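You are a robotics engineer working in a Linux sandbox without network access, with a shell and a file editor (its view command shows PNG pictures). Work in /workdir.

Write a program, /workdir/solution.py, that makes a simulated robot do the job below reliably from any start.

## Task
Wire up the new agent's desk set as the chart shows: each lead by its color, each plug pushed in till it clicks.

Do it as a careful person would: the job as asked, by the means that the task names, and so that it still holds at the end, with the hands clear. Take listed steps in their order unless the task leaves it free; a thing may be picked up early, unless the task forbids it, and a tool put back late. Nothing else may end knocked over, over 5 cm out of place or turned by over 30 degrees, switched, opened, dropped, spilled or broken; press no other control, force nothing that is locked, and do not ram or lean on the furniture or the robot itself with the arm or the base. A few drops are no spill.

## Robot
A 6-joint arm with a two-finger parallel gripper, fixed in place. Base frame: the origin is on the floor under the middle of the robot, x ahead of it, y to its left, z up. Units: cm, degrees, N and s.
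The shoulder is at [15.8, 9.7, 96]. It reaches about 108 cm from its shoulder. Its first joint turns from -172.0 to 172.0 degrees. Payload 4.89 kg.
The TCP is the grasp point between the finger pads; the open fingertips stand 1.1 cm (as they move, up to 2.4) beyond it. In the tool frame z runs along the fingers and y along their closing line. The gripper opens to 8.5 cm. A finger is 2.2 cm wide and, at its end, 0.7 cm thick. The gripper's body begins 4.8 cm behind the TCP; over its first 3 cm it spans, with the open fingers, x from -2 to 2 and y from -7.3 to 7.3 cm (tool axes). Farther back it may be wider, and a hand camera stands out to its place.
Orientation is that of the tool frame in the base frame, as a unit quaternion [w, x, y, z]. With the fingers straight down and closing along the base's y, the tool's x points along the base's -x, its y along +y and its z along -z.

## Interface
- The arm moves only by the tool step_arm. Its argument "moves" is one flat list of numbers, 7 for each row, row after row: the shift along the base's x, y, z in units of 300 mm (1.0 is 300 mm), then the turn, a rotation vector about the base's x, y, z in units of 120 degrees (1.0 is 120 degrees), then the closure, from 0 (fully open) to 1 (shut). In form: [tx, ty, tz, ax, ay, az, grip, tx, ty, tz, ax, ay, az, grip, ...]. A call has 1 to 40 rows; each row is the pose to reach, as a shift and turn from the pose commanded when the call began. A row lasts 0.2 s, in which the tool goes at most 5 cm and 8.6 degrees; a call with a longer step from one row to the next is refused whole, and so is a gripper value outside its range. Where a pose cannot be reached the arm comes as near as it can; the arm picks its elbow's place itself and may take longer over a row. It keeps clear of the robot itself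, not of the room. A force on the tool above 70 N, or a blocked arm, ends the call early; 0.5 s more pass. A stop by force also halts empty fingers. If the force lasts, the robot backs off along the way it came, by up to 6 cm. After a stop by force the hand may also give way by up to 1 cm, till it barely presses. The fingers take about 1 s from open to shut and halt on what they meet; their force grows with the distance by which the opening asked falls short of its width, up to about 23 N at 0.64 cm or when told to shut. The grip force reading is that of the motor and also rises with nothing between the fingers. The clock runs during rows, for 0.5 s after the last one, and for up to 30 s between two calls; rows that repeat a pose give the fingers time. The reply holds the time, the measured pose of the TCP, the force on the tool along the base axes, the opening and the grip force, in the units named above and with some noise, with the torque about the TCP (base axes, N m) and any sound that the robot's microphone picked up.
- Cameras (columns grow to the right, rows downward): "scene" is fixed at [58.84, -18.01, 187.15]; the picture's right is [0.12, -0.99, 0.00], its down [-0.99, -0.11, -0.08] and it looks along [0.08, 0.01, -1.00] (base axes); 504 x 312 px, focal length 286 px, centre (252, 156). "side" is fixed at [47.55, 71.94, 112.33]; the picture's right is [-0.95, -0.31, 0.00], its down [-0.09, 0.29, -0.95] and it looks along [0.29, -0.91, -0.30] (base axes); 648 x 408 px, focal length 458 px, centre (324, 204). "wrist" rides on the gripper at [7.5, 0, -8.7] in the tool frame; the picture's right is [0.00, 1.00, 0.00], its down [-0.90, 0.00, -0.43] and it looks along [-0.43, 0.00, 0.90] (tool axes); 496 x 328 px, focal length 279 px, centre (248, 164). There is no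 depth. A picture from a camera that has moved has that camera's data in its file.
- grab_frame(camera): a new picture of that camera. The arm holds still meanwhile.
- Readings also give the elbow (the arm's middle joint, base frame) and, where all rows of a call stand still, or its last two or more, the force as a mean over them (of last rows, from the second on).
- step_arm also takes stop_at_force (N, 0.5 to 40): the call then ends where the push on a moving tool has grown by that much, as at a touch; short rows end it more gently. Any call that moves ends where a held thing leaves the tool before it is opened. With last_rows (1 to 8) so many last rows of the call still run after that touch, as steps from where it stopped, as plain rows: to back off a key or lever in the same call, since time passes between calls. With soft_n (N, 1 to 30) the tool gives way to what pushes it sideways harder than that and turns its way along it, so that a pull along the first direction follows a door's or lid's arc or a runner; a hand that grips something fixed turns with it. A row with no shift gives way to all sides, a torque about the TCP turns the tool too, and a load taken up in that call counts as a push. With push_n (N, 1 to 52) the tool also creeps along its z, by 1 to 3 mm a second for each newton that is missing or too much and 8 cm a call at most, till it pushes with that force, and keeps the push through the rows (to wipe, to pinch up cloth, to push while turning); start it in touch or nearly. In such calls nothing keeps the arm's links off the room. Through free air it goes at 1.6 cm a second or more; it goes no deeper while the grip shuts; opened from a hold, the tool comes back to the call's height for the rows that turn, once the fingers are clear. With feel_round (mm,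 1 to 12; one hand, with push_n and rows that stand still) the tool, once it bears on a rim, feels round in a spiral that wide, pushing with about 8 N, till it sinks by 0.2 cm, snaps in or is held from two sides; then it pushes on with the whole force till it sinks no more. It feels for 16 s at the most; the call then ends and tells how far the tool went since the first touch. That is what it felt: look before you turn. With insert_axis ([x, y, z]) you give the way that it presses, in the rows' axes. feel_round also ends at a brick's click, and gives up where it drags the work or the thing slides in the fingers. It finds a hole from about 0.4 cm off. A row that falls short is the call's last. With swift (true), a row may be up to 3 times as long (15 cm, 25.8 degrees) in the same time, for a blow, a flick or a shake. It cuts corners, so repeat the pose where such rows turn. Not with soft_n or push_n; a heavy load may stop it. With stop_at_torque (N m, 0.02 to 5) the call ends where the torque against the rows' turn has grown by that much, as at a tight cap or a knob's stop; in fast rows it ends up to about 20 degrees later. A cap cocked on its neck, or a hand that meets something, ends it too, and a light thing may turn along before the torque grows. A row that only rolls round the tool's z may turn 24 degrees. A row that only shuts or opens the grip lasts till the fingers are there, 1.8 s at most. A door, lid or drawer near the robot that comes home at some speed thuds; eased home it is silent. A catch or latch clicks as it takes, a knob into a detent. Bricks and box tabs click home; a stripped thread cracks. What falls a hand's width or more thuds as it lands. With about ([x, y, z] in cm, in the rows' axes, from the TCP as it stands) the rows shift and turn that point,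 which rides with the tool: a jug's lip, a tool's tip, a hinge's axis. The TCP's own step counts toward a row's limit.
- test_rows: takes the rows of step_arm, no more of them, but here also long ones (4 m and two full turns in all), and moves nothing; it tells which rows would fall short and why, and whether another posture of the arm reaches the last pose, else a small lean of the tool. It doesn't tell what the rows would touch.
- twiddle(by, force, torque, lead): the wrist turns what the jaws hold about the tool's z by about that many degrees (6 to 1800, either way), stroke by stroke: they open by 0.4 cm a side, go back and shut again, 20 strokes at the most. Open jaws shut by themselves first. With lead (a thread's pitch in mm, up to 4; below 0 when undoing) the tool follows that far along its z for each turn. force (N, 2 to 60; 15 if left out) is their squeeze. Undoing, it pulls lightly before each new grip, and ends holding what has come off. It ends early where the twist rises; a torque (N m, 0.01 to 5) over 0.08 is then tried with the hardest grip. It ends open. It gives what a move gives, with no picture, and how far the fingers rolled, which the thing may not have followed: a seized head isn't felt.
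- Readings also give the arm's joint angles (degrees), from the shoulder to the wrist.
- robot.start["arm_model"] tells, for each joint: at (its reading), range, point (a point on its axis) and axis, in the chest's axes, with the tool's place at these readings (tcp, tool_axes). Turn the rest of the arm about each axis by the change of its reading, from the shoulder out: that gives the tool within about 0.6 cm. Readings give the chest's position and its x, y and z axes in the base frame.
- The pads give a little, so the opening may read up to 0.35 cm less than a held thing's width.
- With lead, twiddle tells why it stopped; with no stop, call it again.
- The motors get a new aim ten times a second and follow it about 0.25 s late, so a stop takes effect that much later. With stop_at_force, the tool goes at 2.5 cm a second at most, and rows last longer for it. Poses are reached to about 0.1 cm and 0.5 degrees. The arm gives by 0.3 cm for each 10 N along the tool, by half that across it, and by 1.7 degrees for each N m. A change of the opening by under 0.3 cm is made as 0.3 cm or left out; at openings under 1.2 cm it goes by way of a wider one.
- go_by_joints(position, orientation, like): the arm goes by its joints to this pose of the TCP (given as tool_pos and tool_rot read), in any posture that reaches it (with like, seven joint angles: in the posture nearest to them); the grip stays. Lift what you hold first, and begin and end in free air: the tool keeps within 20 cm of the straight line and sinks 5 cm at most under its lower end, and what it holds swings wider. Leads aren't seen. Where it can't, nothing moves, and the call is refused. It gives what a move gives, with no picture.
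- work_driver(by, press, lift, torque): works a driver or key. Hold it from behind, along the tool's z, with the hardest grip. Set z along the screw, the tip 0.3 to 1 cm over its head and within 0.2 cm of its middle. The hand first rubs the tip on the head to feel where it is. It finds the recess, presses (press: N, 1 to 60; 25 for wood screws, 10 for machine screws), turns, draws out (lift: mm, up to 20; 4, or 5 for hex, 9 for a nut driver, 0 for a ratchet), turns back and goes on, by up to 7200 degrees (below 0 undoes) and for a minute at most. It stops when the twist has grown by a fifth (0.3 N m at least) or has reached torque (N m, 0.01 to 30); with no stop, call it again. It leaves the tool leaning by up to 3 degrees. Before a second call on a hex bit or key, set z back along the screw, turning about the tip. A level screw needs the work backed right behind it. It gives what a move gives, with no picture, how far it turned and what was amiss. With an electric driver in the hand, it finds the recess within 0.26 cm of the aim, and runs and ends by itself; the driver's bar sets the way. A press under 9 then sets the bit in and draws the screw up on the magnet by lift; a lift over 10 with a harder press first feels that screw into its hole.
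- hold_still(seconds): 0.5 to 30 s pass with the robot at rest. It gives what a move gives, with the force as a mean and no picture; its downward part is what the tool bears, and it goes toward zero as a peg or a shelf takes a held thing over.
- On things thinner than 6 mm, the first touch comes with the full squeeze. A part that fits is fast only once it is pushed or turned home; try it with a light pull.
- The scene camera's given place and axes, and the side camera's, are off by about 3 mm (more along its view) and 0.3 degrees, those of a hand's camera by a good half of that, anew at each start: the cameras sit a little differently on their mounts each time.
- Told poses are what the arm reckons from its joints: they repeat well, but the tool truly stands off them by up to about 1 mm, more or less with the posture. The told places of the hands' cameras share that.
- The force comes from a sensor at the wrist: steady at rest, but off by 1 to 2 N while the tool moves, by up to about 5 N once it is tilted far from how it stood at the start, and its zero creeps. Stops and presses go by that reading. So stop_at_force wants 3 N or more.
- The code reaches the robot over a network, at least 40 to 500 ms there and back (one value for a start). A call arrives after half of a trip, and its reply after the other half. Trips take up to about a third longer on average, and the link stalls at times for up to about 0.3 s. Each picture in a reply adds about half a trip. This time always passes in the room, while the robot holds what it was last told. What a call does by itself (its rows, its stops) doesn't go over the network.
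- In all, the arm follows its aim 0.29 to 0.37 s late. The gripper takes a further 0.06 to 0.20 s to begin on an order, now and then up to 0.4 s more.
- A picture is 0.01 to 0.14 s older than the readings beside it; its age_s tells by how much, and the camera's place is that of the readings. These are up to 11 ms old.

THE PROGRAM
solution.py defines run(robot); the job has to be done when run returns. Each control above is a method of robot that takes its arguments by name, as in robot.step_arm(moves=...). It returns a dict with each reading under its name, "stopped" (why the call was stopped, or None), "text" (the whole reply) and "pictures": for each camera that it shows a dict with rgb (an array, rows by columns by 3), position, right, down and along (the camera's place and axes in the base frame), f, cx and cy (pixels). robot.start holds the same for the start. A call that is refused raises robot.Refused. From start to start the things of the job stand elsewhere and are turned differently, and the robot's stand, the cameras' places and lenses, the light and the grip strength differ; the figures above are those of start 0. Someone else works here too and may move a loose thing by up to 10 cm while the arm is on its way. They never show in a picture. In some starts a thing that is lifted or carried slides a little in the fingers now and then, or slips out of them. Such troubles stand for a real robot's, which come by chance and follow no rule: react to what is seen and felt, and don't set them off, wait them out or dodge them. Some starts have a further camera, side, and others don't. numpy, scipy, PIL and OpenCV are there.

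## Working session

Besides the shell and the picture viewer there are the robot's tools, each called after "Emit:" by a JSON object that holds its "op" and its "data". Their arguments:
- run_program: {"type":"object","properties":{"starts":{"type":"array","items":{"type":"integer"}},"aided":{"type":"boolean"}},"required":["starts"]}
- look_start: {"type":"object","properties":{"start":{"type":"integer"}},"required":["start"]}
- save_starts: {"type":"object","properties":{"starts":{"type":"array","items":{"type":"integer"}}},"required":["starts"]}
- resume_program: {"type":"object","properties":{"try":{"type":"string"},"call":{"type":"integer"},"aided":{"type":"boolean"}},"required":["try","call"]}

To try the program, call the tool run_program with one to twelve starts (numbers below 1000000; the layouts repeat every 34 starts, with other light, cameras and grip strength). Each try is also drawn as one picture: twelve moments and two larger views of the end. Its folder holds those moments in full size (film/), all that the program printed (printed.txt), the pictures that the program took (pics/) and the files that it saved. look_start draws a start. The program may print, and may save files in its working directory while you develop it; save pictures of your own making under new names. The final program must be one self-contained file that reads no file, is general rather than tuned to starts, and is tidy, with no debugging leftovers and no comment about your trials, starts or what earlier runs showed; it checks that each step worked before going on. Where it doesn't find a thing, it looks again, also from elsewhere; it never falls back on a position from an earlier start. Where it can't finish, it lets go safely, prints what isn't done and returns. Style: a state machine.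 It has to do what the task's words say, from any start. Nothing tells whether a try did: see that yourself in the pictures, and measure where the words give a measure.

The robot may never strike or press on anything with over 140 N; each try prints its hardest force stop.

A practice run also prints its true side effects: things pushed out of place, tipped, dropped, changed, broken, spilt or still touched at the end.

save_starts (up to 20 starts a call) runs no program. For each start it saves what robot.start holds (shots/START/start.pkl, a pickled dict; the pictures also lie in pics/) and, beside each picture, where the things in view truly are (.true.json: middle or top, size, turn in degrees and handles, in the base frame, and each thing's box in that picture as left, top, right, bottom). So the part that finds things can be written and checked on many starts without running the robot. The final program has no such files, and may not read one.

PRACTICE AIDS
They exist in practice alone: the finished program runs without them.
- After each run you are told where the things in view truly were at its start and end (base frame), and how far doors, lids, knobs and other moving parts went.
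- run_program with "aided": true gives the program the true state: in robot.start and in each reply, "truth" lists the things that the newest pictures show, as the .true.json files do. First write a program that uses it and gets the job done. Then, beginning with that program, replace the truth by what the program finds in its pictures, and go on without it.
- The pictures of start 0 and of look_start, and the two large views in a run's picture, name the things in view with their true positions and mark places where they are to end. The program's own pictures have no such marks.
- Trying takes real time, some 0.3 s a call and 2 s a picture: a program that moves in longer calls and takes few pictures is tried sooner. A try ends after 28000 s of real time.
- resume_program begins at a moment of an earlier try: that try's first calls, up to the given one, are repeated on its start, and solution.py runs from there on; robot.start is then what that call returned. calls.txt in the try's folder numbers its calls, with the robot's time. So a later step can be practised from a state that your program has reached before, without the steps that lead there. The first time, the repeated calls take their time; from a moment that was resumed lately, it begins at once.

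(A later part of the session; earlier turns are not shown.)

```bash
cd /workdir && cat src/e_job.py | tail -n +301
```

```text
        if to_pull:
            self.lead, self.hook = leads[to_pull[0]], hooks[to_pull[0]]
            return self.make_room
        return self.inspect

    def make_room(self):
        """Draw a loose lead away from the devices, with the shut fingers as a hook in its loop."""
        self.pulls[self.lead[0].plug.colour] += 1
        path = [hand_over(frame, SKIMMING, 2.0) for frame in self.hook]
        while path and not self.arm.reaches(path[-1]):
            path.pop()
        if not path or not way_down_is_clear(path[0], 0.0, self.plugged):
            return self.choose
        self.travel(path[0].moved(up=CARRYING), 0.0)
        if self.lower_to_table(path[0]):
            self.arm.move(*(pose._replace(z=self.arm.pose.z) for pose in path[1:]), stop_at_force=7.0)
        self.arm.move(self.arm.pose.moved(ahead=0.6, up=0.8), self.arm.pose.moved(ahead=0.6, up=CARRYING), hold=0)
        return self.survey

    # ------------------------------------------------------------ states: one plug

    def inspect(self):
        """Look at the chosen plug from near."""
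        self.tries[self.plug.colour] += 1
        for _ in range(3):
            expected = self.plug
            self.travel(self.near_look(expected), LOOK_OPENING)
            self.table = TableView(self.arm.view(), self.arm.width, self.plugged)
            found = self.table.plugs(expected.colour, expected.kind)
            near = [plug for plug in found if np.linalg.norm(plug.place - expected.place) < 3.0]
            if not near:
                return self.survey
            self.plug = max(near, key=lambda plug: plug.fit - 0.1 * np.linalg.norm(plug.place - expected.place))
            shift, twist = np.linalg.norm(self.plug.place - expected.place), abs(wrap(self.plug.yaw - expected.yaw))
            if shift < 1.2 and twist < 25.0:
                break
        return self.measure_tilt

    def measure_tilt(self):
        """Look at the plug from aside, as its cord may hold it tilted; the other side has to bear that out."""
        arm, behind, found = self.arm, self.arm.pose, []
        for pose in (behind.moved(left=9.0, up=1.0), behind.moved(left=-9.0, up=1.0)):
            if hand_is_clear(pose, LOOK_OPENING, self.plugged) and arm.reaches(pose):
                arm.move(behind.moved(up=1.0), pose)
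                table = TableView(arm.view(), arm.width, self.plugged)
                if (seen := table.fit(self.plug)).fit > 0.6:
                    found.append(triangulate(Sighting(self.plug, self.table), Sighting(seen, table)))
                    if abs(found[-1].tilt) < SLIGHT_TILT:
                        break
        arm.move(behind, hold=0)
        plug = min(found, key=lambda plug: abs(plug.tilt), default=self.plug)
        if SLIGHT_TILT < abs(plug.tilt) < 30.0 and -0.15 < plug.lift < 1.2:
            self.plug = plug._replace(tilt=min(plug.tilt, PITCHES[-1] - self.pitches[self.port]))
        return self.plan_grip

    def plan_grip(self):
        """Pick the best grip that the arm reaches, on the table and at the port."""
        for grip in self.grips(self.plug, self.table, self.port):
            to_lay_down = grip.on_cord or self.too_flat(grip, self.plug, self.port)
            if self.arm.reaches(grip.pose) and (to_lay_down or self.can_seat(grip)):
                self.grip = grip
                return self.grasp
        return self.survey

    def grasp(self):
        grip, arm = self.grip, self.arm
        arm.move(grip.pose.moved(up=4.0), opening=grip.opening)
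        if grip.on_cord:
            down = self.lower_to_table(grip.pose)
        else:
            self.lower(grip.pose)
            down = arm.pose.z - fingertip_drop(grip.pose.pitch) < HIGH_GRIP + 0.15
        if down:
            height = arm.pose.z
            if not grip.on_cord:
                arm.set_opening(self.plug.kind.width - 0.2)  # lightly at first: a bad grip jams under a hard squeeze
            if grip.on_cord or self.holding():
                arm.set_opening(0.0)
            if self.holding() and arm.pose.z < height + 0.15:
                self.grip = grip._replace(pose=arm.pose)
                if grip.on_cord:
                    return self.draw_out
                x, y, _ = arm.pose.moved(ahead=(self.plug.place - arm.pose[:2]) @ heading(arm.pose.yaw)[:2]).position
                lift = max(self.plug.lift, 0.2) if arm.width > self.plug.kind.width + 0.25 else self.plug.lift
                self.plug = self.plug._replace(x=x, y=y, yaw=arm.pose.yaw, lift=lift)
                if self.too_flat(grip, self.plug, self.port):
                    return self.lay_down
                return self.unthread if self.caught else self.carry
        print(f"The grip on the {self.plug.colour} lead did not hold; trying anew.")
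        self.failed_grips.append(grip)
        self.let_go()
        return self.survey

    def draw_out(self):
        """Draw a plug back by its cord, from under or beside whatever is in the way."""
        here = self.arm.pose
        inward = heading(here.yaw)[0]
        room = (self.plug.x - REARMOST if inward > 0.0 else -here.x - 10.0) / max(abs(inward), 0.1)
        way = max(crossings(self.plug, self.table, NEAR_PLUG), default=0.0) + 5.0
        came_free = self.arm.move(here.moved(ahead=-np.clip(room, 0.0, way), up=0.8), stop_at_force=5.0)
        if not self.holding():
            return self.recover
        if not came_free:
            self.arm.move(here.moved(up=2.5), hold=0, stop_at_force=5.0)
        if self.caught:
            return self.unthread
        return self.lay_down if came_free else self.put_back

    def unthread(self):
        """Lift the lead till it hangs free of the other cords, and lay it out straight on the way to its port."""
        arm, side = self.arm, np.sign(self.port.y - self.plug.y)
        end = Pose(REARMOST - 1.0, self.port.y, self.grip.pose.z + CARRYING, 90.0 * side, self.grip.pose.pitch)
        tops = [end.moved(ahead=-CORD_LENGTH - 4.0, up=up) for up in (46.0, 42.0, 38.0, 34.0)]
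        top = next((pose for pose in tops if arm.reaches(pose)), tops[-1])
        start = self.grip.pose._replace(x=min(self.grip.pose.x, -12.0), z=end.z + 4.0)
        self.carry_to(start)
        came_free = self.holding() and arm.move(top, stop_at_force=5.0)
        if not came_free and self.holding():  # cords that have closed on a plug may part once they were slack
            slack = arm.pose._replace(x=max(arm.pose.x, -14.0), z=start.z)
            arm.move(slack, hold=0, stop_at_force=5.0)
            came_free = arm.move(slack._replace(z=slack.z + 20.0), top, stop_at_force=5.0)
        if came_free:
            self.snagged.discard(self.plug.colour)
            arm.move(tops[-1], end, stop_at_force=5.0)
        if not self.holding():
            return self.recover
        if self.grip.on_cord:
            return self.lay_down if came_free else self.put_back
        return self.carry

    def carry(self):
        """Take the plug before its port and see that it still sits in the fingers as it was taken."""
        self.seat = seating_pose(self.grip.pose, self.plug, self.port)
        lower = max(self.seat.pitch - PITCHES[1], 0.0) / 25.0  # a steep hand's camera sees the port over the plug
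        arrived = self.carry_to(self.seat.moved(ahead=-self.plug.kind.tip - 0.8, up=-lower))
        if not self.holding():
            return self.recover
        if not arrived and np.linalg.norm(self.arm.pose.position - self.grip.pose.position) < CARRYING + 3.0:
            return self.put_back
        view, here = self.arm.view(), self.arm.pose
        self.table = TableView(view, self.arm.width, self.plugged)
        middle = here.position + here.axes @ self.seat.axes.T @ (seated_middle(self.port) - self.seat.position)
        self.slide, left, _ = rear_offset(view, self.plug.colour, self.table.white, self.port.kind, middle, here.yaw)
        if not arrived or abs(self.slide) > 0.7:
            return self.lay_down
        self.seat = self.seat.moved(left=port_aside(view, self.port) - float(np.clip(left, -0.1, 0.1)))
        self.offsets, self.regrips[self.port] = list(PORT_OFFSETS), 0
        return self.find_hole

    def find_hole(self):
        """Enter the port gently; where the tip meets the rim, draw back and try a little aside."""
        arm = self.arm
        touch, unhindered = self.seat.moved(ahead=SEATED_GAP - self.port.kind.tip), arm.force[0]
        depths = {}
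        while self.offsets:
            offset = self.offsets.pop(0)
            start = touch.moved(-0.5 - max(self.slide, 0.0), *offset)
            for _ in range(3):
                if np.any(np.abs(arm.pose.position - start.position) > (0.15, 0.05, 0.06)):
                    arm.move(start, stop_at_force=8.0)
            if unhindered - arm.force[0] > 9.0:  # blocked short of the port: the plug doesn't sit as it was taken
                arm.move(arm.pose.moved(ahead=-1.0), step=0.3, hold=0)
                break
            self.free_force, self.sounds_before = arm.force[0], len(arm.sounds)
            went_in = arm.move(arm.pose._replace(x=touch.x + 0.7), step=0.13, hold=2, stop_at_force=13.0)
            if not self.holding():
                return self.recover
            depths[offset] = depth = arm.pose.x - touch.x
            if went_in or self.clicked() or depth > min(0.2, min(depths.values()) + DEEPER):
                return self.press_home
            deepest = max(depths, key=depths.get)
            if depths[deepest] > depth + DEEPER:  # this was the rim, so that was the hole
                self.offsets.insert(0, deepest)
            arm.move(arm.pose._replace(x=start.x), hold=0)
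        return self.lay_down

    def press_home(self):
        """Push harder by steps till the plug clicks."""
        arm, was_home = self.arm, self.port in self.plugged
        for force in (17.0, 22.0) + (28.0, 33.0)[:0 if was_home else self.regrips[self.port]]:
            if self.clicked():
                break
            more = float(np.clip(force - self.push(), 2.0, force))
            way = max(self.seat.x - arm.pose.x, 0.0) + more / ARM_STIFFNESS
            arm.move(arm.pose.moved(ahead=way), step=0.13, hold=2, stop_at_force=more + 2.0)
        if self.clicked() and self.push() < 8.0:  # in giving way, the hand may have drawn the plug back a little
            arm.move(arm.pose.moved(ahead=(24.0 - self.push()) / ARM_STIFFNESS), step=0.13, hold=2)
        excess = self.push() - 4.0
        if excess > 1.0:
            arm.move(arm.pose.moved(ahead=-excess / ARM_STIFFNESS), hold=0)
        if self.clicked() or was_home:
            return self.release
        self.slide = arm.pose.x - self.seat.x
        went_deep = self.slide > 0.55 - self.port.kind.tip
        if went_deep and self.regrips[self.port] < MOST_REGRIPS and self.in_hole():
            return self.regrip
        arm.move(arm.pose._replace(x=self.seat.x - self.port.kind.tip - 0.5), step=0.15, stop_at_force=25.0)
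        if not self.holding():
            return self.recover
        return self.lay_down if went_deep or self.regrips[self.port] else self.find_hole

    def regrip(self):
        """Take a plug anew where it stands in its port, squarely and by the whole of its sides."""
        print(f"The plug in the {self.port.name} port is not surely home; pressing it again.")
        arm, opening = self.arm, self.port.kind.width + 2.0
        self.regrips[self.port] += 1
        self.seat = pose_at_port(self.port, self.pitches[self.port])
        pose = self.seat.moved(ahead=float(np.clip(self.slide, -0.9, 0.0)))
        arm.set_opening(opening)
        arm.move(pose, step=0.5, stop_at_force=5.0)
        self.free_force = arm.force[0]
        arm.set_opening(0.0)
        self.plug = plug_in(self.port, self.colours[self.port])
        self.grip = Grip(hand_over(self.plug.frame, LOW_GRIP, pose.pitch, -0.15), opening, False, 0.0,
                         body_widths(self.port.kind))
        if self.holding():
            return self.press_home
        self.plugged.pop(self.port, None)
        return self.recover

    def release(self):
        self.plugged[self.port] = len(self.arm.sounds)
        if len(self.plugged) > self.most_plugged:  # with headway, the stubborn leads get another chance
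            self.most_plugged, self.tries = len(self.plugged), dict.fromkeys(HUES, 0)
        self.arm.set_opening(self.port.kind.width + 1.1)
        self.arm.move(self.arm.pose.moved(ahead=-0.4, up=2.0), self.arm.pose.moved(ahead=-3.0, up=5.0), hold=0)
        self.loose = [seen for seen in self.loose if seen.plug in self.others(self.plug)]
        return self.survey

    def lay_down(self):
        """Lay the held plug on a clear spot, pointing at the devices, to take it anew."""
        behind = np.linalg.norm(self.grip.pose[:2] - self.plug.place)
        anchors = [port for port in self.ports_of(self.plug.colour) if port in self.plugged]
        spot = clear_spot(self.arm.pose, self.plug.colour, self.table, self.port, self.others(self.plug), self.plugged,
                          self.hanging_loops(), lambda spot: sum(lack_of_cord(spot, behind, port) for port in anchors))
        pose = carried_along(self.grip.pose, self.plug.frame, spot)
        if self.carry_to(pose.moved(up=3.0)):
            self.lower(pose.moved(up=0.05))
        elif self.holding():
            self.lower(self.arm.pose._replace(z=pose.z + 0.05))
        self.let_go()
        return self.survey

    def put_back(self):
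        """Another cord holds the lead: give way, lay it where it was taken, and take it another way."""
        print(f"The {self.plug.colour} lead is caught; putting it back.")
        taken = self.grip.pose.moved(up=0.15)
        self.arm.move(taken._replace(z=max(self.arm.pose.z, taken.z)), taken, step=0.5, stop_at_force=8.0)
        self.failed_grips.append(self.grip)
        self.snagged.add(self.plug.colour)
        self.let_go()
        return self.survey

    def recover(self):
        """The plug isn't in the fingers: open them and look for it."""
        print(f"The {self.plug.colour} lead is not in the fingers; looking for it.")
        self.let_go()
        return self.survey

    def start_over(self):
        """A call was refused: let go of what is held and look round anew, unless that has happened too often."""
        if self.grip:
            self.let_go()
        if self.refusals > MOST_REFUSALS or not self.pitches:
            return self.park if self.colours else self.report
        return self.survey

    # ------------------------------------------------------------ states: the end

    def check_ports(self):
        """Look at each plug from near, and press home again any that a cord may have tugged."""
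        arm = self.arm
        while unchecked := [port for port in self.plugged if port not in self.checked]:
            self.port = port = min(unchecked, key=lambda port: abs(port.y - arm.pose.y))
            self.slide, left, fit = self.look_at_port(port)
            askew = abs(left) > 0.1 + 0.05 * self.regrips[port]
            doubtful = self.popped_near(port) or askew or self.slide < -0.15 or fit < 0.8
            if doubtful and self.regrips[port] <= MOST_REGRIPS:
                self.sounds_before = len(arm.sounds)
                return self.regrip
            self.checked.add(port)
        return self.park

    def park(self):
        self.travel(PARKED, FULL_OPENING)
        return self.report

    def report(self):
        for port in PORTS:
            if port not in self.plugged:
                print(f"Not done: the {port.name} port has no plug in it.")
        if len(self.plugged) == len(PORTS):
            print("All twelve plugs have clicked home.")
        return None


def run(robot):
    Wiring(robot).run()
```

```bash
cd /workdir && cat src/c_plan.py src/d_arm.py; cat pn.py rf.py off.py
```

```text
# ---------------------------------------------------------------- planning

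PITCHES = (18.0, 25.0, 32.0, 40.0, 48.0)  # the steep ones reach farther; at the last the camera just clears the table
SKIMMING, LOW_GRIP, HIGH_GRIP, CARRYING = 0.08, 0.12, 0.5, 6.0  # heights of the fingertips over the table
BEHIND_LOOPS = -19.5  # a plug that lies farther from the devices is clear of the cords that are plugged in
NEAR_PLUG = 3.0  # a cord that crosses within so much of a plug would be caught on it
U_TURN = 4.5  # the length of cord that it takes to turn back behind a held plug
HOOK_END, REARMOST = -38.5, -23.5  # how far back a lead's loop, and a plug, may be drawn

Grip = namedtuple("Grip", "pose opening on_cord cost widths")  # widths: between which the shut fingers hold it alone


def hand_over(frame, height, pitch, ahead=0.0):
    """The pose whose nearly shut fingertips stand at a height over a frame's origin."""
    back = 2.42 * np.sin(np.radians(pitch)) + 0.1 - max(pitch - PITCHES[0], 0.0) / 90.0
    return Pose(*frame.to_base((ahead - back, 0.0, height + fingertip_drop(pitch))), frame.yaw, pitch)


def carried_along(pose, old, new):
    """Where a hand's pose goes when the plug that it holds goes from an old frame to a new one."""
    position = new.to_base(old.from_base(pose.position))
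    return Pose(*position, wrap(pose.yaw + new.yaw - old.yaw), pose.pitch, pose.roll)


def seating_pose(grip_pose, plug, port):
    """The hand's pose at which a plug, taken from the table at grip_pose, sits home in its port."""
    hand = carried_along(grip_pose, plug.frame, Frame((0.0, 0.0, -plug.kind.height / 2 - plug.lift)))
    lever = Rotation.from_euler("y", plug.tilt, degrees=True).apply(hand.position)
    return Pose(*(seated_middle(port) + (0.0, 0.0, 0.05) + lever), hand.yaw, hand.pitch - plug.tilt, hand.roll)


def pose_at_port(port, pitch):
    """The hand's pose at which the fingers cover both sides of a plug that sits home in a port."""
    return hand_over(Frame(seated_middle(port)), -port.kind.height / 2 - 0.35, pitch, -0.15)


def hand_is_clear(pose, opening, plugged):
    """Whether the hand keeps off the devices, their plate, the chart and the plugs that are in."""
    x, y, z = (pose.position + hand_points(opening) @ pose.axes.T).T
    limit = np.select([z < DEVICE_FOOT, z < DEVICE_TOP + 0.5, z < 19.0], [-1.1, -0.25, 0.5], 7.0)
    struck = (x > limit) & (y > PORTS[-1].y - 7.0) & (y < PORTS[0].y + 7.0)
    for port in plugged:
        struck |= (x > -BODY - RELIEF - 0.5) & (abs(y - port.y) < port.kind.width / 2 + 0.3) & (z < PORT_HEIGHT + 1.0)
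    return not struck.any()


def way_down_is_clear(pose, opening, plugged):
    return all(hand_is_clear(pose.moved(up=up), opening, plugged) for up in (0.0, 2.5, 5.0))


def under_fingers(table, image, frame, ahead, inner, outer):
    """How much of the ground that each finger sweeps is taken up."""
    return [table.share_within(image, frame, (ahead - 1.25, ahead + 1.2), (side * inner, side * outer), 0.3)
            for side in (-1.0, 1.0)]


def plugs_in_the_way(plugs, frame, ahead, outer):
    """Whether any of the plugs lies where the fingers come down."""
    for plug in plugs:
        line = plug.along(np.linspace(-BODY / 2 - 0.5, BODY / 2 + plug.kind.tip - 0.3, 9))
        x, y, _ = frame.from_base(np.column_stack([line, np.zeros(len(line))])).T
        if np.any((abs(x - ahead) < 1.1 + plug.kind.width / 2) & (abs(y) < outer + plug.kind.width / 2)):
            return True
    return False


def crossings(plug, table, length):
    """How far behind a plug's middle other cords lie over it, or over so much of its cord."""
    foreign, backs = table.foreign(plug.colour), np.arange(-0.7, 2.4, 0.5)
    places = [(Frame((*plug.along(-back), 0.0), plug.yaw), plug.kind.height if back < 1.5 else CORD) for back in backs]
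    places += [(frame, CORD) for frame in table.cord(plug, length)]
    return [backs[0] + 0.5 * number for number, (frame, height) in enumerate(places)
            if table.share_within(foreign, frame, (-0.25, 0.25), (-0.1, 0.1), height) > 0.3]


def body_widths(kind, crowded=False):
    """What a plug measures between the fingers. One that isn't keyed may be taken across its edges."""
    across = np.hypot(kind.width, kind.height) if kind is AUDIO and not crowded else kind.width
    return kind.width - 0.16, across + 0.08


def body_grips(plug, table, others, plugged):
    """The ways to take a plug by its body, the best first."""
    beside, half, grips = table.beside(plug), plug.kind.width / 2, []
    foreign, crossed = table.foreign(plug.colour), bool(crossings(plug, table, NEAR_PLUG))
    for ahead in (0.0, -0.35, -0.7, 0.2):
        on_top = table.share_within(foreign, plug.frame, (max(ahead - 1.2, -1.1), min(ahead + 1.2, 1.1)),
                                    (0.2 - half, half - 0.2), plug.kind.height + 0.1)
        for gap in (0.6, 0.35):
            outer = half + gap + 0.85
            if plugs_in_the_way(others, plug.frame, ahead, outer):
                continue
            taken = max(under_fingers(table, beside, plug.frame, ahead, half + 0.1, outer))
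            crowded = taken > 0.03
            cost = 0.6 * abs(ahead) + (0.6 - gap) + crowded * (4.6 + 3.0 * taken) + 7.0 * (crossed or on_top > 0.1)
            for pitch in PITCHES:
                pose = hand_over(plug.frame, HIGH_GRIP if crowded else LOW_GRIP, pitch, ahead)
                if way_down_is_clear(pose, 2 * (half + gap), plugged):
                    grips.append(Grip(pose, 2 * (half + gap), False, cost + (pitch - PITCHES[0]) / 20.0,
                                      body_widths(plug.kind, crowded)))
    return sorted(grips, key=lambda grip: grip.cost)


def cord_grips(plug, table, others, plugged):
    """The ways to take a plug by its cord, the best first."""
    grips, crossed = [], max(crossings(plug, table, NEAR_PLUG), default=0.0)
    for number, frame in list(enumerate(table.cord(plug, 12.0)))[2:]:
        if frame.origin[0] < TABLE_FRONT + 2.0 or plugs_in_the_way(others, frame, 0.0, 1.5):
            continue
        taken = max(under_fingers(table, table.clutter, frame, 0.0, 0.45, 1.5))
        taken += table.share_within(table.foreign(plug.colour), frame, (-1.2, 1.2), (-0.3, 0.3), 0.3)
        cost = 4.0 + 0.1 * number + 20.0 * taken + 7.0 * (BODY / 2 + RELIEF + 0.5 * number < crossed)
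        for pitch in (6.0, 18.0, 32.0):
            pose = hand_over(frame, SKIMMING, pitch)
            if way_down_is_clear(pose, 1.6, plugged):
                grips.append(Grip(pose, 1.6, True, cost + pitch / 30.0, (0.12, CORD + 0.1)))
    return sorted(grips, key=lambda grip: grip.cost)


def expected_cord(first, second):
    """Points along a cord that joins two plugs."""
    ends = [plug.along(-BODY / 2 - RELIEF) for plug in (first, second)]
    t = np.linspace(0.0, 1.0, 40)[:, None]
    for pull in np.arange(2.0, 26.0):
        near, far = (plug.along(-BODY / 2 - RELIEF - pull) for plug in (first, second))
        curve = (1 - t) ** 3 * ends[0] + 3 * t * (1 - t) ** 2 * near + 3 * t ** 2 * (1 - t) * far + t ** 3 * ends[1]
        if np.linalg.norm(np.diff(curve, axis=0), axis=1).sum() > CORD_LENGTH - 2 * RELIEF:
            break
    return curve


def plug_in(port, colour):
    return Plug(colour, port.kind, *seated_middle(port)[:2], 0.0)


def loop_between(ports):
    """The outline of the ground over which the cord between two ports hangs."""
    loop = expected_cord(*(plug_in(port, None) for port in ports))
    return np.vstack([(0.0, ports[0].y), loop, (0.0, ports[1].y)]).astype(np.float32)


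def in_loop(place, loop):
    return cv2.pointPolygonTest(loop, (float(place[0]), float(place[1])), True) > -3.0


def lies_in_loop(plugs, loop):
    """Whether a part of a loose lead lies in a loop."""
    return any(in_loop(place, loop) for place in [plug.place for plug in plugs] + list(expected_cord(*plugs)))


def trouble_of_pull(plugs, ports):
    """The cost of drawing a lead back: by how far it has to go, and how far from its ports it then lies."""
    x, y = np.mean([plug.place for plug in plugs], axis=0)
    return 5.0 + 0.1 * x + 0.1 * abs(y - np.mean([port.y for port in ports]))


def next_move(ends, ports):
    """The sighting and port to begin with, so that the lead's two ends never cross, which would twist the cord."""
    if len(ends) == 1:
        return ends[0], min(ports, key=lambda port: abs(port.y - ends[0].plug.y))
    first, second = (end.plug for end in ends)
    way = heading(first.yaw) + heading(second.yaw) + (0.3, 0.0, 0.0)
    left, right = ends if way[0] * (first.y - second.y) > way[1] * (first.x - second.x) else ends[::-1]
    if ports[0].y - right.plug.y > left.plug.y - ports[1].y:
        return left, ports[0]
    return right, ports[1]


def leg_points(plug, table):
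    """Points 0.5 cm apart along the first 14 cm of a plug's cord, straight on where it isn't seen."""
    frames = [Frame((*plug.along(-BODY / 2 - RELIEF), 0.0), plug.yaw)] + table.cord(plug, 14.0)
    unseen = [frames[-1].to_base((-0.5 * k, 0.0, 0.0)) for k in range(1, 30 - len(frames))]
    return np.array([frame.origin for frame in frames] + unseen)


def hook_path(ends):
    """Frames from within a loose lead's loop to behind it; none if the fingers would catch another cord there."""
    legs = [leg_points(*end) for end in ends]
    middle, gaps = np.mean(legs, axis=0), np.linalg.norm(legs[0] - legs[1], axis=1)
    ahead = middle[0] - middle[-1]
    yaw = np.degrees(np.arctan2(ahead[1], ahead[0]))
    if abs(yaw) > 55.0:  # of a lead that lies crosswise, the fingers would draw one end off the table
        return []
    frames = [Frame(point, float(np.clip(yaw, -45.0, 45.0))) for point in middle]
    end = HOOK_END + max(abs(ends[0].plug.x - ends[1].plug.x) - 5.0, 0.0) / 2  # keeps the rear plug off the edge
    frames += [Frame((x, middle[-1][1], 0.0)) for x in np.arange(end, middle[-1][0] - 1.0, 1.5)[::-1]]

    def taken(images, frame):
        return max(table.share_within(image, frame, (-1.6, 1.6), (-1.2, 1.2), height)
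                   for (_, table), image in zip(ends, images) for height in (0.3, 1.5))

    foreign, clutter = [table.foreign(plug.colour) for plug, table in ends], [table.clutter for _, table in ends]
    first = max([number + 1 for number, frame in enumerate(frames) if taken(foreign, frame) > 0.02], default=0)
    entries = [(20.0 * taken(clutter, frames[number]) + max(3.6 - gaps[number], 0.0) + 0.02 * abs(number - 20), number)
               for number in range(first, 27)]
    cost, entry = min(entries, default=(np.inf, 0))
    return frames[entry:len(middle):3] + frames[len(middle):] if cost < 1.5 else []


def lack_of_cord(spot, behind, port):
    """By how much a cord from a port is too short to lay its other plug on a spot, held so far behind its middle."""
    held = max(behind, BODY / 2 + RELIEF)
    way = np.linalg.norm(spot.to_base((-held, 0.0, 0.0)) - (-BODY - RELIEF, port.y, 0.0))
    return max(way + held + U_TURN - CORD_LENGTH, 0.0)


def clear_spot(near, colour, table, port, others, plugged, loops, tether):
    """A frame on the table where a plug can be laid down and taken again by its body; tether adds a spot's cost."""
    taken, spots = table.foreign(colour), []
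    for x in np.arange(-6.0, -21.5, -1.0):
        for y in np.arange(-16.0, 16.1, 1.0) + near.y:
            spot = Frame((x, y, 0.0))
            pose = hand_over(spot, LOW_GRIP, PITCHES[0])
            if plugs_in_the_way(others, spot, 0.0, 3.0) or not way_down_is_clear(pose, 3.0, plugged):
                continue
            unseen = 1.0 - table.share_within(table.shown, spot, (-3.0, 3.0), (-2.6, 2.6), 0.3)
            cost = 60.0 * table.share_within(taken, spot, (-3.0, 3.0), (-2.6, 2.6), 0.3) + 5.0 * unseen
            cost += 1.2 * any(in_loop((x, y), loop) for loop in loops) + tether(spot)
            cost += 0.3 * max(abs(y - port.y) - max(abs(near.y - port.y), 8.0), 0.0)
            spots.append((cost + 0.08 * np.hypot(x - near.x, y - near.y) + 0.04 * np.hypot(x + 7.0, y - port.y), x, y))
    return Frame((*min(spots)[1:], 0.0)) if spots else Frame((-12.0, near.y, 0.0))


# ---------------------------------------------------------------- the arm

Sound = namedtuple("Sound", "word y")


class Arm:
    """The robot's arm and wrist camera, worked in a given frame."""

    def __init__(self, robot):
        self.robot, self.frame, self.reading = robot, Frame(), robot.start
        self.mount, self.opening, self.sounds = np.zeros(3), FULL_OPENING, []

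    @property
    def pose(self):
        w, x, y, z = self.reading["tool_rot"]
        axes = self.frame.axes.T @ Rotation.from_quat([x, y, z, w]).as_matrix()
        return Pose.of(self.frame.from_base(self.reading["tool_pos"]), axes)

    @property
    def width(self):
        return float(self.reading["grip_width"])

    @property
    def force(self):
        return np.array(self.reading.get("mean force", self.reading["force"]), float) @ self.frame.axes

    def rows(self, start, poses):
        rows = []
        for pose in poses:
            shift = self.frame.axes @ (pose.position - start.position)
            twist = self.frame.axes @ Rotation.from_matrix(pose.axes @ start.axes.T).as_rotvec(degrees=True)
            rows += [*(shift / 30.0), *(twist / 120.0), 1.0 - self.opening / FULL_OPENING]
        return [float(value) for value in rows]

    def note(self, reply):
        """Keep what the microphone picked up, with the place along the desk at which the hand was."""
        self.sounds += [Sound(word, self.pose.y) for word in str(reply.get("heard") or "").replace(",", " ").split()]
        return reply

    def call(self, rows, **options):
        """One call of step_arm; tells whether it ran to its end."""
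        self.reading = self.note(self.robot.step_arm(moves=rows, **options))
        return not self.reading["stopped"]

    def rest(self):
        """Stand still for a moment, for a steady reading of the force."""
        self.call(self.rows(self.pose, [self.pose] * 2))

    def move(self, *path, step=4.0, hold=1, opening=None, **options):
        """Go through the poses in rows of at most the given step; tells whether the last was reached."""
        self.opening = self.opening if opening is None else opening
        poses, last = [], self.pose
        for goal in path:
            change = np.subtract(goal, last)
            count = int(max(np.linalg.norm(change[:3]) / step, np.linalg.norm(change[3:]) / 7.0)) + 1
            poses += [Pose(*(np.add(last, change * k / count))) for k in range(1, count + 1)]
            last = goal
        while poses:
            part, poses = poses[:22], poses[22:]
            if not self.call(self.rows(self.pose, part + part[-1:] * (0 if poses else hold)), **options):
                return False
        return True

    def set_opening(self, opening):
        self.opening, pose = opening, self.pose
        self.call(self.rows(pose, [pose] * 4))

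    def reaches(self, pose):
        return "would fall short" not in self.robot.test_rows(moves=self.rows(self.pose, [pose]))

    def picture(self):
        return self.note(self.robot.grab_frame(camera="wrist"))["pictures"]["wrist"]

    def view(self):
        return View(self.picture(), self.mount, self.frame)
"""pn.py RUN_start n... : wrist pictures by file number"""
import sys,glob,cv2,numpy as np
from mont import mont
ims=[]
for k in sys.argv[2:]:
    im=cv2.imread(f'runs/{sys.argv[1]}/pics/{int(k):03d}_wrist.png')[::-1,::-1]; im=(255*(im/255)**.8).astype(np.uint8)
    cv2.putText(im,str(k),(3,320),0,.6,(255,255,255),2); ims.append(im)
cv2.imwrite('v/a.png',mont(ims,min(3,len(ims))))
"""rf.py RUN pic# plugged-indices : dev build that resumes a final-build run at that picture"""
import sys,os
from off import *
P,m,desk=load(sys.argv[1]); n=list(P).index(int(sys.argv[2]))
os.system('./mk.sh dev'); s=open('solution.py').read()
open('solution.py','w').write(s.replace('_RESUME=None','_RESUME='+repr(dict(frame=(desk.origin.tolist(),float(desk.yaw)),mount=m.tolist(),plugged=[PORTS[int(i)].name for i in sys.argv[3:]]))))
os.system(f"grep grab_frame runs/{sys.argv[1]}/calls.txt | sed -n {n}p | cut -c1-100")
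"""offline helpers for a final-build run"""
import glob,json,cv2,numpy as np
from sol import *
def load(run):
    fs=sorted(glob.glob(f'runs/{run}/pics/*_wrist.json'),key=lambda f:int(f.split('/')[-1].split('_')[0])); P={}
    for f in fs:
        d=json.load(open(f)); d['rgb']=cv2.imread(f[:-4]+'png')[...,::-1].copy(); P[int(f.split('/')[-1].split('_')[0])]=d
    ks=list(P); mount=measure_mount([View(P[k]) for k in ks[:2]])
    _,desk=find_desk_set(View(P[ks[1]],mount)); desk,_,_=refine_desk_set([P[k] for k in ks[3:8]],mount,desk)
    return P,mount,desk
```

```bash
cd /workdir && cat src/b_see.py
```

```text
# ---------------------------------------------------------------- colours and the chart

FAINT = {"red": 0.30, "orange": 0.33, "yellow": 0.35, "green": 0.21, "blue": 0.24, "purple": 0.20}


def tints(rgb, white):
    """Each pixel's hue, strength of colour and channels, measured against the colour of a neutral ground."""
    level = cv2.GaussianBlur(rgb.astype(np.float32), (0, 0), 0.6)
    level *= 1.0 + 0.15 * np.clip((level - 244.0) / 10.0, 0.0, 1.0)  # allows for overexposure
    ratio = (level + 4.0) / (white + 4.0)
    red, green, blue = np.moveaxis(ratio / ratio.max(axis=2, keepdims=True), 2, 0)
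    a, b = red - (green + blue) / 2, 0.866 * (green - blue)
    return np.degrees(np.arctan2(b, a)), np.hypot(a, b), ratio


def exceeds(values, limit):
    """A soft test: 0 well below the limit, 1 well above it."""
    return np.clip(0.5 + 1.7 * (values / limit - 1.0), 0.0, 1.0).astype(np.float32)


def colour_shares(rgb, white):
    """For each lead colour, how surely each pixel has it (0 to 1)."""
    hue, strength, ratio = tints(rgb, white)
    gaps = {colour: abs(wrap(hue - centre)) for colour, centre in HUES.items()}
    nearest = np.minimum(np.min(list(gaps.values()), axis=0), 45.0)
    return {colour: exceeds(strength, FAINT[colour]) * (gap <= nearest) * (ratio.min(axis=2) < 0.95)
            * exceeds(ratio.max(axis=2), 0.5 if colour in ("orange", "yellow") else 0.1)
            for colour, gap in gaps.items()}


def shaded_share(rgb, white, colour):
    """How surely each pixel has a colour, in deep shade too; a like colour may be taken for it."""
    hue, strength, _ = tints(rgb, white)
    strongly, within = (1.4, 28.0) if HUES[colour] < 90.0 else (1.1, 42.0)
    return exceeds(strength, strongly * FAINT[colour]) * (abs(wrap(hue - HUES[colour])) < within)


def read_chart(view):
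    """The chart's colour for each port from left to right, or None if this view doesn't show all of it."""
    rgb = view.rgb[::-1, ::-1]
    on_set = view.project(upright_grid(np.array([46.0, -41.0]), np.array([DEVICE_TOP])))
    light = cv2.GaussianBlur(rgb[..., 2], (0, 0), 1.0)
    light[int(np.clip(len(rgb) - on_set[..., 1].max(), 0, len(rgb))):] = 0
    paper = (light > 0.6 * np.percentile(light, 97)).astype(np.uint8)
    closed = cv2.morphologyEx(paper, cv2.MORPH_CLOSE, np.ones((5, 5)))
    count, parts, sizes, _ = cv2.connectedComponentsWithStats(closed)
    if count < 2:
        return None
    sheet = parts == 1 + np.argmax(sizes[1:, cv2.CC_STAT_AREA])
    white = np.median(rgb[sheet & (paper > 0)], axis=0).astype(np.float32)
    sheet = cv2.erode(ndimage.binary_fill_holes(sheet).astype(np.uint8), np.ones((5, 5))) > 0
    ends = []
    for colour, share in colour_shares(rgb, white).items():
        inked = cv2.morphologyEx(((share > 0.5) & sheet).astype(np.uint8), cv2.MORPH_OPEN, np.ones((5, 3)))
        _, parts, sizes, _ = cv2.connectedComponentsWithStats(inked)
        signs = []
        for part in 1 + np.argsort(-sizes[1:, cv2.CC_STAT_AREA])[:2]:
            rows, columns = np.nonzero(parts == part)
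            signs.append((columns[rows < rows.min() + 5].mean(), rows.min(), colour))
        if len(signs) < 2:
            return None
        ends += signs
    ends.sort()
    columns, rows, wiring = zip(*ends)
    in_a_row = np.ptp(rows - np.polyval(np.polyfit(columns, rows, 1), columns)) < 0.05 * np.ptp(columns)
    kinds_match = all(len({port.kind for port, own in zip(PORTS, wiring) if own == colour}) == 1 for colour in HUES)
    return list(wiring) if in_a_row and kinds_match else None


# ---------------------------------------------------------------- the hand's shape

def fingertip_reach(opening):
    """How far the fingertips stand beyond the TCP."""
    return np.sqrt(5.7 ** 2 - (opening / 2 - 0.4) ** 2) - 3.25


def fingertip_drop(pitch):
    """How far the nearly shut fingertips reach below the TCP."""
    return 2.42 * np.cos(np.radians(pitch)) + 1.1 * np.sin(np.radians(pitch))


def finger_slices(opening):
    """A finger with its links in the tool frame: for each z, the half depth in x and the inner and outer y."""
    half, tip = opening / 2, fingertip_reach(opening)
    return [(tip, 1.15, half, half + 0.75), (tip - 1.2, 1.15, half, half + 1.1), (tip - 3.0, 1.4, half, half + 2.1),
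            (tip - 4.5, 2.0, half, half + 3.0), (-5.5, 2.0, 0.5, 6.3 + 0.12 * opening), (-8.0, 2.0, 0.0, 7.0)]


def hand_points(opening):
    """Points on the outside of the gripper, the camera and the wrist, in the tool frame."""
    slices = np.array(finger_slices(opening))
    slices = np.concatenate([np.linspace(a, b, 4) for a, b in zip(slices, slices[1:])])
    points = [(sx * depth, sy * outer, z) for z, depth, _, outer in slices for sx in (-1, 1) for sy in (-1, 0, 1)]
    points += [(4.2 * np.cos(a), 4.2 * np.sin(a), z) for a in np.arange(12) * np.pi / 6 for z in (-8.0, -12.0, -17.0)]
    points += [(x, y, z) for x in (6.0, 10.0) for y in (-1.8, 1.8) for z in (-7.5, -12.0)]
    points += [(-5.0, y, z) for y in (-2.0, 2.0) for z in (-7.0, -11.0)]
    return np.array(points)


def hidden_by_fingers(view, opening):
    hidden = np.zeros(view.grey.shape, np.uint8)
    slices = finger_slices(opening)[:-1]
    for side in (-1.0, 1.0):
        for pair in zip(slices, slices[1:]):
            corners = [(x, side * y, z) for z, depth, *ys in pair for x in (-depth, depth) for y in ys]
            cv2.fillConvexPoly(hidden, cv2.convexHull(np.round(view.project_tool(corners)).astype(np.int32)), 1)
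    return cv2.dilate(hidden, np.ones((5, 5))) > 0


# ---------------------------------------------------------------- the leads on the table

class Plug(namedtuple("Plug", "colour kind x y yaw fit lift tilt", defaults=[0.0, 0.0, 0.0])):
    """A plug on the table: its middle, the way it points, how well its outline fits and how its cord holds it up."""

    @property
    def frame(self):
        return Frame((self.x, self.y, 0.0), self.yaw)

    @property
    def place(self):
        return np.array([self.x, self.y])

    def along(self, distance):
        return self.place + np.multiply.outer(distance, heading(self.yaw)[:2])

    def parts(self):
        return [self.frame.to_base(part + (0.0, 0.0, self.kind.height / 2)) for part in plug_parts(self.kind)]


def box_corners(back, front, width, height):
    return np.array([(x, y * width / 2, z * height / 2) for x in (back, front) for y in (-1, 1) for z in (-1, 1)])


def plug_parts(kind):
    """The corners of a plug's body, strain relief and tip about the body's middle, x toward the tip."""
    ring = np.array([(0.0, np.cos(a), np.sin(a)) for a in np.arange(8) * np.pi / 4])
    relief = np.concatenate([0.4 * ring - (BODY / 2, 0, 0), 0.27 * ring - (BODY / 2 + RELIEF, 0, 0)])
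    body = np.concatenate([box_corners(-BODY / 2, BODY / 2, kind.width - 0.16, kind.height - 0.16),
                           box_corners(0.08 - BODY / 2, BODY / 2 - 0.08, kind.width - 0.04, kind.height - 0.04)])
    return body, relief, box_corners(BODY / 2, BODY / 2 + kind.tip, *kind.hole)


def seated_middle(port):
    return np.array([-BODY / 2 - SEATED_GAP, port.y, PORT_HEIGHT])


class Patch:
    """A part of a picture in which outlines are drawn at three times its resolution."""
    ZOOM = 3

    def __init__(self, view, middle, radius):
        self.view, self.scale = view, view.focal / max((middle - view.position) @ view.axes[2], 5.0)
        self.corner = np.round(view.project(middle) - radius * self.scale)
        self.size = int(2 * radius * self.scale) * self.ZOOM

    def cut(self, image):
        steps = np.arange(self.size, dtype=np.float32) / self.ZOOM
        columns, rows = np.meshgrid(steps + np.float32(self.corner[0]), steps + np.float32(self.corner[1]))
        return cv2.remap(image.astype(np.float32), columns, rows, cv2.INTER_LINEAR)

    def fill(self, *solids):
        drawn = np.zeros((self.size, self.size), np.uint8)
        for corners in solids:
            pixels = np.round((self.view.project(corners) - self.corner) * self.ZOOM * 16).astype(np.int32)
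            cv2.fillConvexPoly(drawn, cv2.convexHull(pixels), 1, shift=4)
        return drawn


def mean_over(image, mask):
    return float((image * mask).sum() / max(mask.sum(), 1))


def climb(score, start, steps):
    """Maximise a score from a start, with first steps of the given sizes."""
    simplex = np.asarray(start, float) + np.vstack([np.zeros(len(steps)), np.diag(steps)])
    return optimize.minimize(lambda x: -score(x), start, method="Nelder-Mead",
                             options={"initial_simplex": simplex, "xatol": 0.01, "fatol": 1.0, "maxfev": 120}).x


def flat_grid(xs, ys, height):
    x, y = np.meshgrid(xs, ys, indexing="ij")
    return np.stack([x, y, np.full_like(x, height)], axis=-1)


CELL = 0.2
MAP_X, MAP_Y = np.arange(TABLE_FRONT - 2.0, 0.0, CELL), np.arange(TABLE_RIGHT, TABLE_LEFT, CELL)


class TableView:
    """The colours on the table in one view that is placed in the desk frame."""

    def __init__(self, view, opening, plugged):
        self.view = view
        rows, columns = np.indices(view.grey.shape)
        rays = view.rays(np.stack([columns, rows], axis=-1))
        distance = view.position[2] / np.maximum(-rays[..., 2], 0.05)
        x, y = (view.position[axis] + distance * rays[..., axis] for axis in (0, 1))
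        clear = ~hidden_by_fingers(view, opening) & (x > TABLE_FRONT) & (y > TABLE_RIGHT) & (y < TABLE_LEFT)
        table = clear & (x < -0.8)
        self.white = np.median(view.rgb[table | ~table.any()], axis=0).astype(np.float32)
        size = int(min(5.0 * view.focal / view.position[2], 121)) | 1
        ground = np.where(table[..., None], view.rgb, self.white).astype(np.uint8)
        ground = cv2.medianBlur(cv2.copyMakeBorder(ground, *[size] * 4, cv2.BORDER_REFLECT), size)
        shares = colour_shares(view.rgb, ground[size:-size, size:-size].astype(np.float32))
        self.shown = (clear & (x < 0.3)).astype(np.float32)
        self.loose = self.shown * self.outside(
            box_corners(-BODY / 2 - RELIEF, BODY / 2, port.kind.width + 0.3, port.kind.height + 0.3)
            + seated_middle(port) for port in plugged)
        hue, strength, _ = tints(view.rgb, self.white)  # the edge of a tinted shadow has colour against it alone
        self.shares = {colour: np.minimum(share, exceeds(strength, 0.2)) * (abs(wrap(hue - HUES[colour])) < 90.0)
                       * self.loose for colour, share in shares.items()}
        self.anything = np.max(list(self.shares.values()), axis=0)
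        self.clutter = (self.anything > 0.7).astype(np.float32)

    def outside(self, solids):
        mask = np.ones(self.view.grey.shape, np.float32)
        for corners in solids:
            cv2.fillConvexPoly(mask, cv2.convexHull(np.round(self.view.project(corners)).astype(np.int32)), 0.0)
        return mask

    def guesses(self, colour, kind, count):
        """Rough poses at which the colour has the shape of a plug with its cord."""
        share = self.view.sample(self.shares[colour], flat_grid(MAP_X, MAP_Y, 0.7 * kind.height))
        rows, columns = np.nonzero(cv2.blur(share, (5, 5)) > 0.5)
        if not len(rows):
            return []
        top, left = max(rows.min() - 25, 0), max(columns.min() - 25, 0)
        share = share[top:rows.max() + 25, left:columns.max() + 25]
        x, y = np.meshgrid(np.arange(-22, 23) * CELL, np.arange(-22, 23) * CELL, indexing="ij")
        yaws, scores = np.arange(-180.0, 180.0, 10.0), []
        for yaw in yaws:
            cos, sin, _ = heading(yaw)
            ahead, aside = x * cos + y * sin, abs(y * cos - x * sin)
            body = (abs(ahead) < BODY / 2) & (aside < kind.width / 2)
            cord = (ahead < -BODY / 2) & (ahead > -BODY / 2 - 2.6) & (aside < 0.25)
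            margin = (ahead < BODY / 2 + 1.0) & (ahead > -BODY / 2 - 1.2) & (aside < kind.width / 2 + 0.8)
            margin &= np.where(ahead < -BODY / 2 - 0.3, aside > 0.5, aside > kind.width / 2 + 0.2)
            beyond = (abs(ahead - BODY / 2 - kind.tip - 0.7) < 0.5) & (aside < 0.5)
            kernel = sum(weight * part / part.sum() for weight, part in
                         ((1.0, body), (0.3, cord), (-0.7, margin), (-0.3, beyond)))
            scores.append(cv2.filter2D(share, -1, kernel.astype(np.float32), borderType=cv2.BORDER_CONSTANT))
        best, best_yaw, found = np.max(scores, axis=0), np.argmax(scores, axis=0), []
        for _ in range(count):
            row, column = np.unravel_index(np.argmax(best), best.shape)
            if best[row, column] < 0.55:
                break
            found.append(Plug(colour, kind, MAP_X[top + row], MAP_Y[left + column], yaws[best_yaw[row, column]]))
            cv2.circle(best, (int(column), int(row)), int(1.2 / CELL), 0.0, -1)
        return found

    def fit(self, guess):
        """The pose near a guess at which the plug's outline best covers its colour."""
        patch = Patch(self.view, np.array([guess.x, guess.y, guess.kind.height / 2]), 4.0)
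        own, shown = patch.cut(self.shares[guess.colour]), patch.cut(self.loose)
        other = patch.cut(self.anything) - own
        evidence = own - (shown - own - other)

        def posed(pose):
            return guess._replace(x=pose[0], y=pose[1], yaw=wrap(20.0 * pose[2]))

        def score(pose):
            body, relief, tip = posed(pose).parts()
            solid = patch.fill(body, relief)
            mirrored = own * (patch.fill(tip) > solid)  # a metal tip takes on the body's colour
            return float((evidence * solid).sum() + 0.7 * mirrored.sum())

        pose = climb(score, (guess.x, guess.y, guess.yaw / 20.0), (0.3, 0.3, 0.3))
        plug = posed(climb(score, pose, (-0.1, -0.1, -0.15)))
        body, relief, tip = (patch.fill(part) for part in plug.parts())
        gap = cv2.distanceTransform(1 - (body | relief | tip), cv2.DIST_L2, 3) / (patch.scale * Patch.ZOOM)
        covered = own + 0.5 * other
        fit = 0.75 * mean_over(covered, body) + 0.25 * mean_over(covered, relief > body)
        fit -= mean_over(own, (gap > 0.15) & (gap < 0.6)) + 0.1 * mean_over(own, tip > body)
        return plug._replace(fit=fit - 0.25 * (1.0 - len(self.cord(plug, 3.0)) / 6.0))

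    def plugs(self, colour, kind):
        fitted = [self.fit(guess) for guess in self.guesses(colour, kind, 4)]
        fitted += [self.fit(plug._replace(yaw=plug.yaw + 180.0)) for plug in fitted if 0.15 < plug.fit < 0.75]
        return distinct(plug for plug in fitted if plug.fit > 0.4)

    def beside(self, plug):
        """The picture of all that is coloured, but for this plug."""
        return self.clutter * cv2.erode(self.outside(plug.parts()), np.ones((3, 3)))

    def alike(self, colour):
        """The picture of a colour and of those that a thin cord of it may be taken for."""
        return np.max([share for other, share in self.shares.items() if abs(HUES[other] - HUES[colour]) < 30.0], axis=0)

    def foreign(self, colour):
        """The picture of all that surely has another colour than this."""
        return self.clutter * (self.alike(colour) < 0.3)

    def cords_meet(self, plugs, other):
        """Whether the cord between two plugs lies across a cord of another colour."""
        def stretches(share):
            _, parts, sizes, _ = cv2.connectedComponentsWithStats((share > 0.6).astype(np.uint8))
            return ((sizes[:, cv2.CC_STAT_AREA] > 100)[parts] & (parts > 0)).astype(np.uint8)

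        own = self.shares[plugs[0].colour] * self.outside(part for plug in plugs for part in plug.parts())
        return np.count_nonzero(cv2.dilate(stretches(own), np.ones((9, 9))) & stretches(self.shares[other])) > 8

    def share_within(self, image, frame, xs, ys, height):
        """The mean of an image over a level rectangle in a frame."""
        grid = flat_grid(np.linspace(*xs, 14), np.linspace(*ys, 10), height)
        return float(self.view.sample(image, frame.to_base(grid)).mean())

    def cord(self, plug, length):
        """Frames along a plug's cord, as far as it can be followed, each heading toward the plug."""
        place, yaw, frames, lost = np.append(plug.along(-BODY / 2 - RELIEF), CORD), plug.yaw, [], 0
        bends, own = np.arange(-30.0, 31.0, 5.0), np.maximum(self.shares[plug.colour], 0.8 * self.alike(plug.colour))
        while len(frames) * 0.5 < length and lost < 4:
            ways = np.array([heading(yaw + bend) for bend in bends])
            ahead = place - ways[:, None] * np.linspace(0.3, 1.6, 8)[:, None]
            across = np.cross(ways, (0.0, 0.0, 0.1))[:, None]
            scores = sum(self.view.sample(own, ahead + side * across).mean(axis=1) / 3 for side in (-1, 0, 1))
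            scores -= abs(bends) / 300.0
            lost = lost + 1 if scores.max() < 0.25 else 0
            yaw += bends[np.argmax(scores)]
            place = place - 0.5 * heading(yaw)
            frames.append(Frame((place[0], place[1], 0.0), wrap(yaw)))
        return frames[:len(frames) - lost]


def distinct(plugs):
    """The best fitting of any plugs that would share a place."""
    kept = []
    for plug in sorted(plugs, key=lambda plug: -plug.fit):
        if all(overlap(plug, other) < 0.2 for other in kept):
            kept.append(plug)
    return kept


def overlap(plug, other):
    """The share of a plug's length that lies within another plug."""
    ahead, aside, _ = other.frame.from_base(plug.frame.to_base(np.outer(np.linspace(-2.3, 2.3, 12), (1, 0, 0)))).T
    return np.mean((abs(ahead) < BODY / 2 + 1.0) & (abs(aside) < 0.7 * other.kind.width))


def triangulate(behind, aside):
    """A plug with its true place and tilt, from how it seems to lie flat in a view from behind and one from aside."""
    middles = [np.append(plug.place, plug.kind.height / 2) for plug, _ in (behind, aside)]
    ray, other_ray = behind.table.view.position - middles[0], aside.table.view.position - middles[1]
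    plug, normal = behind.plug, np.cross(other_ray, heading(aside.plug.yaw))
    axis = np.cross(np.cross(ray, heading(plug.yaw)), normal)
    dx, dy, lift = ray * (normal @ (middles[1] - middles[0])) / (normal @ ray)
    tilt = np.degrees(np.arctan(axis[2] / (axis @ heading(plug.yaw))))
    return plug._replace(x=plug.x + dx, y=plug.y + dy, lift=lift, tilt=tilt)


def rear_offset(view, colour, white, kind, middle, yaw=0.0):
    """How far a level plug's rear stands ahead and to the left of where it is expected, and how well it fits."""
    frame = Frame(middle, yaw)
    patch = Patch(view, frame.origin, 3.5)
    own, (body, relief, _) = patch.cut(shaded_share(view.rgb, white, colour)), plug_parts(kind)
    window = patch.fill(frame.to_base(box_corners(-BODY / 2 - RELIEF, -0.6, kind.width + 0.6, kind.height)))
    parts = body, relief, box_corners(-5.0, 0.0, CORD, 0.0)

    def error(offset):
        return mean_over(abs(own - patch.fill(*(frame.to_base(part + (*offset, 0.0)) for part in parts))), window)

    ahead = left = 0.0
    for _ in range(2):
        left = min(np.arange(-0.8, 0.81, 0.04), key=lambda left: error((ahead, left)))
        ahead = min(np.arange(-1.2, 1.21, 0.04), key=lambda ahead: error((ahead, left)))
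    sight = frame.from_base(view.position)
    trust = min(sight[2] / np.hypot(*sight[:2]) / 0.55, 1.0)  # a shallow view tells little about the distance
    return float(trust * ahead), float(left), 1.0 - error((ahead, left))
```

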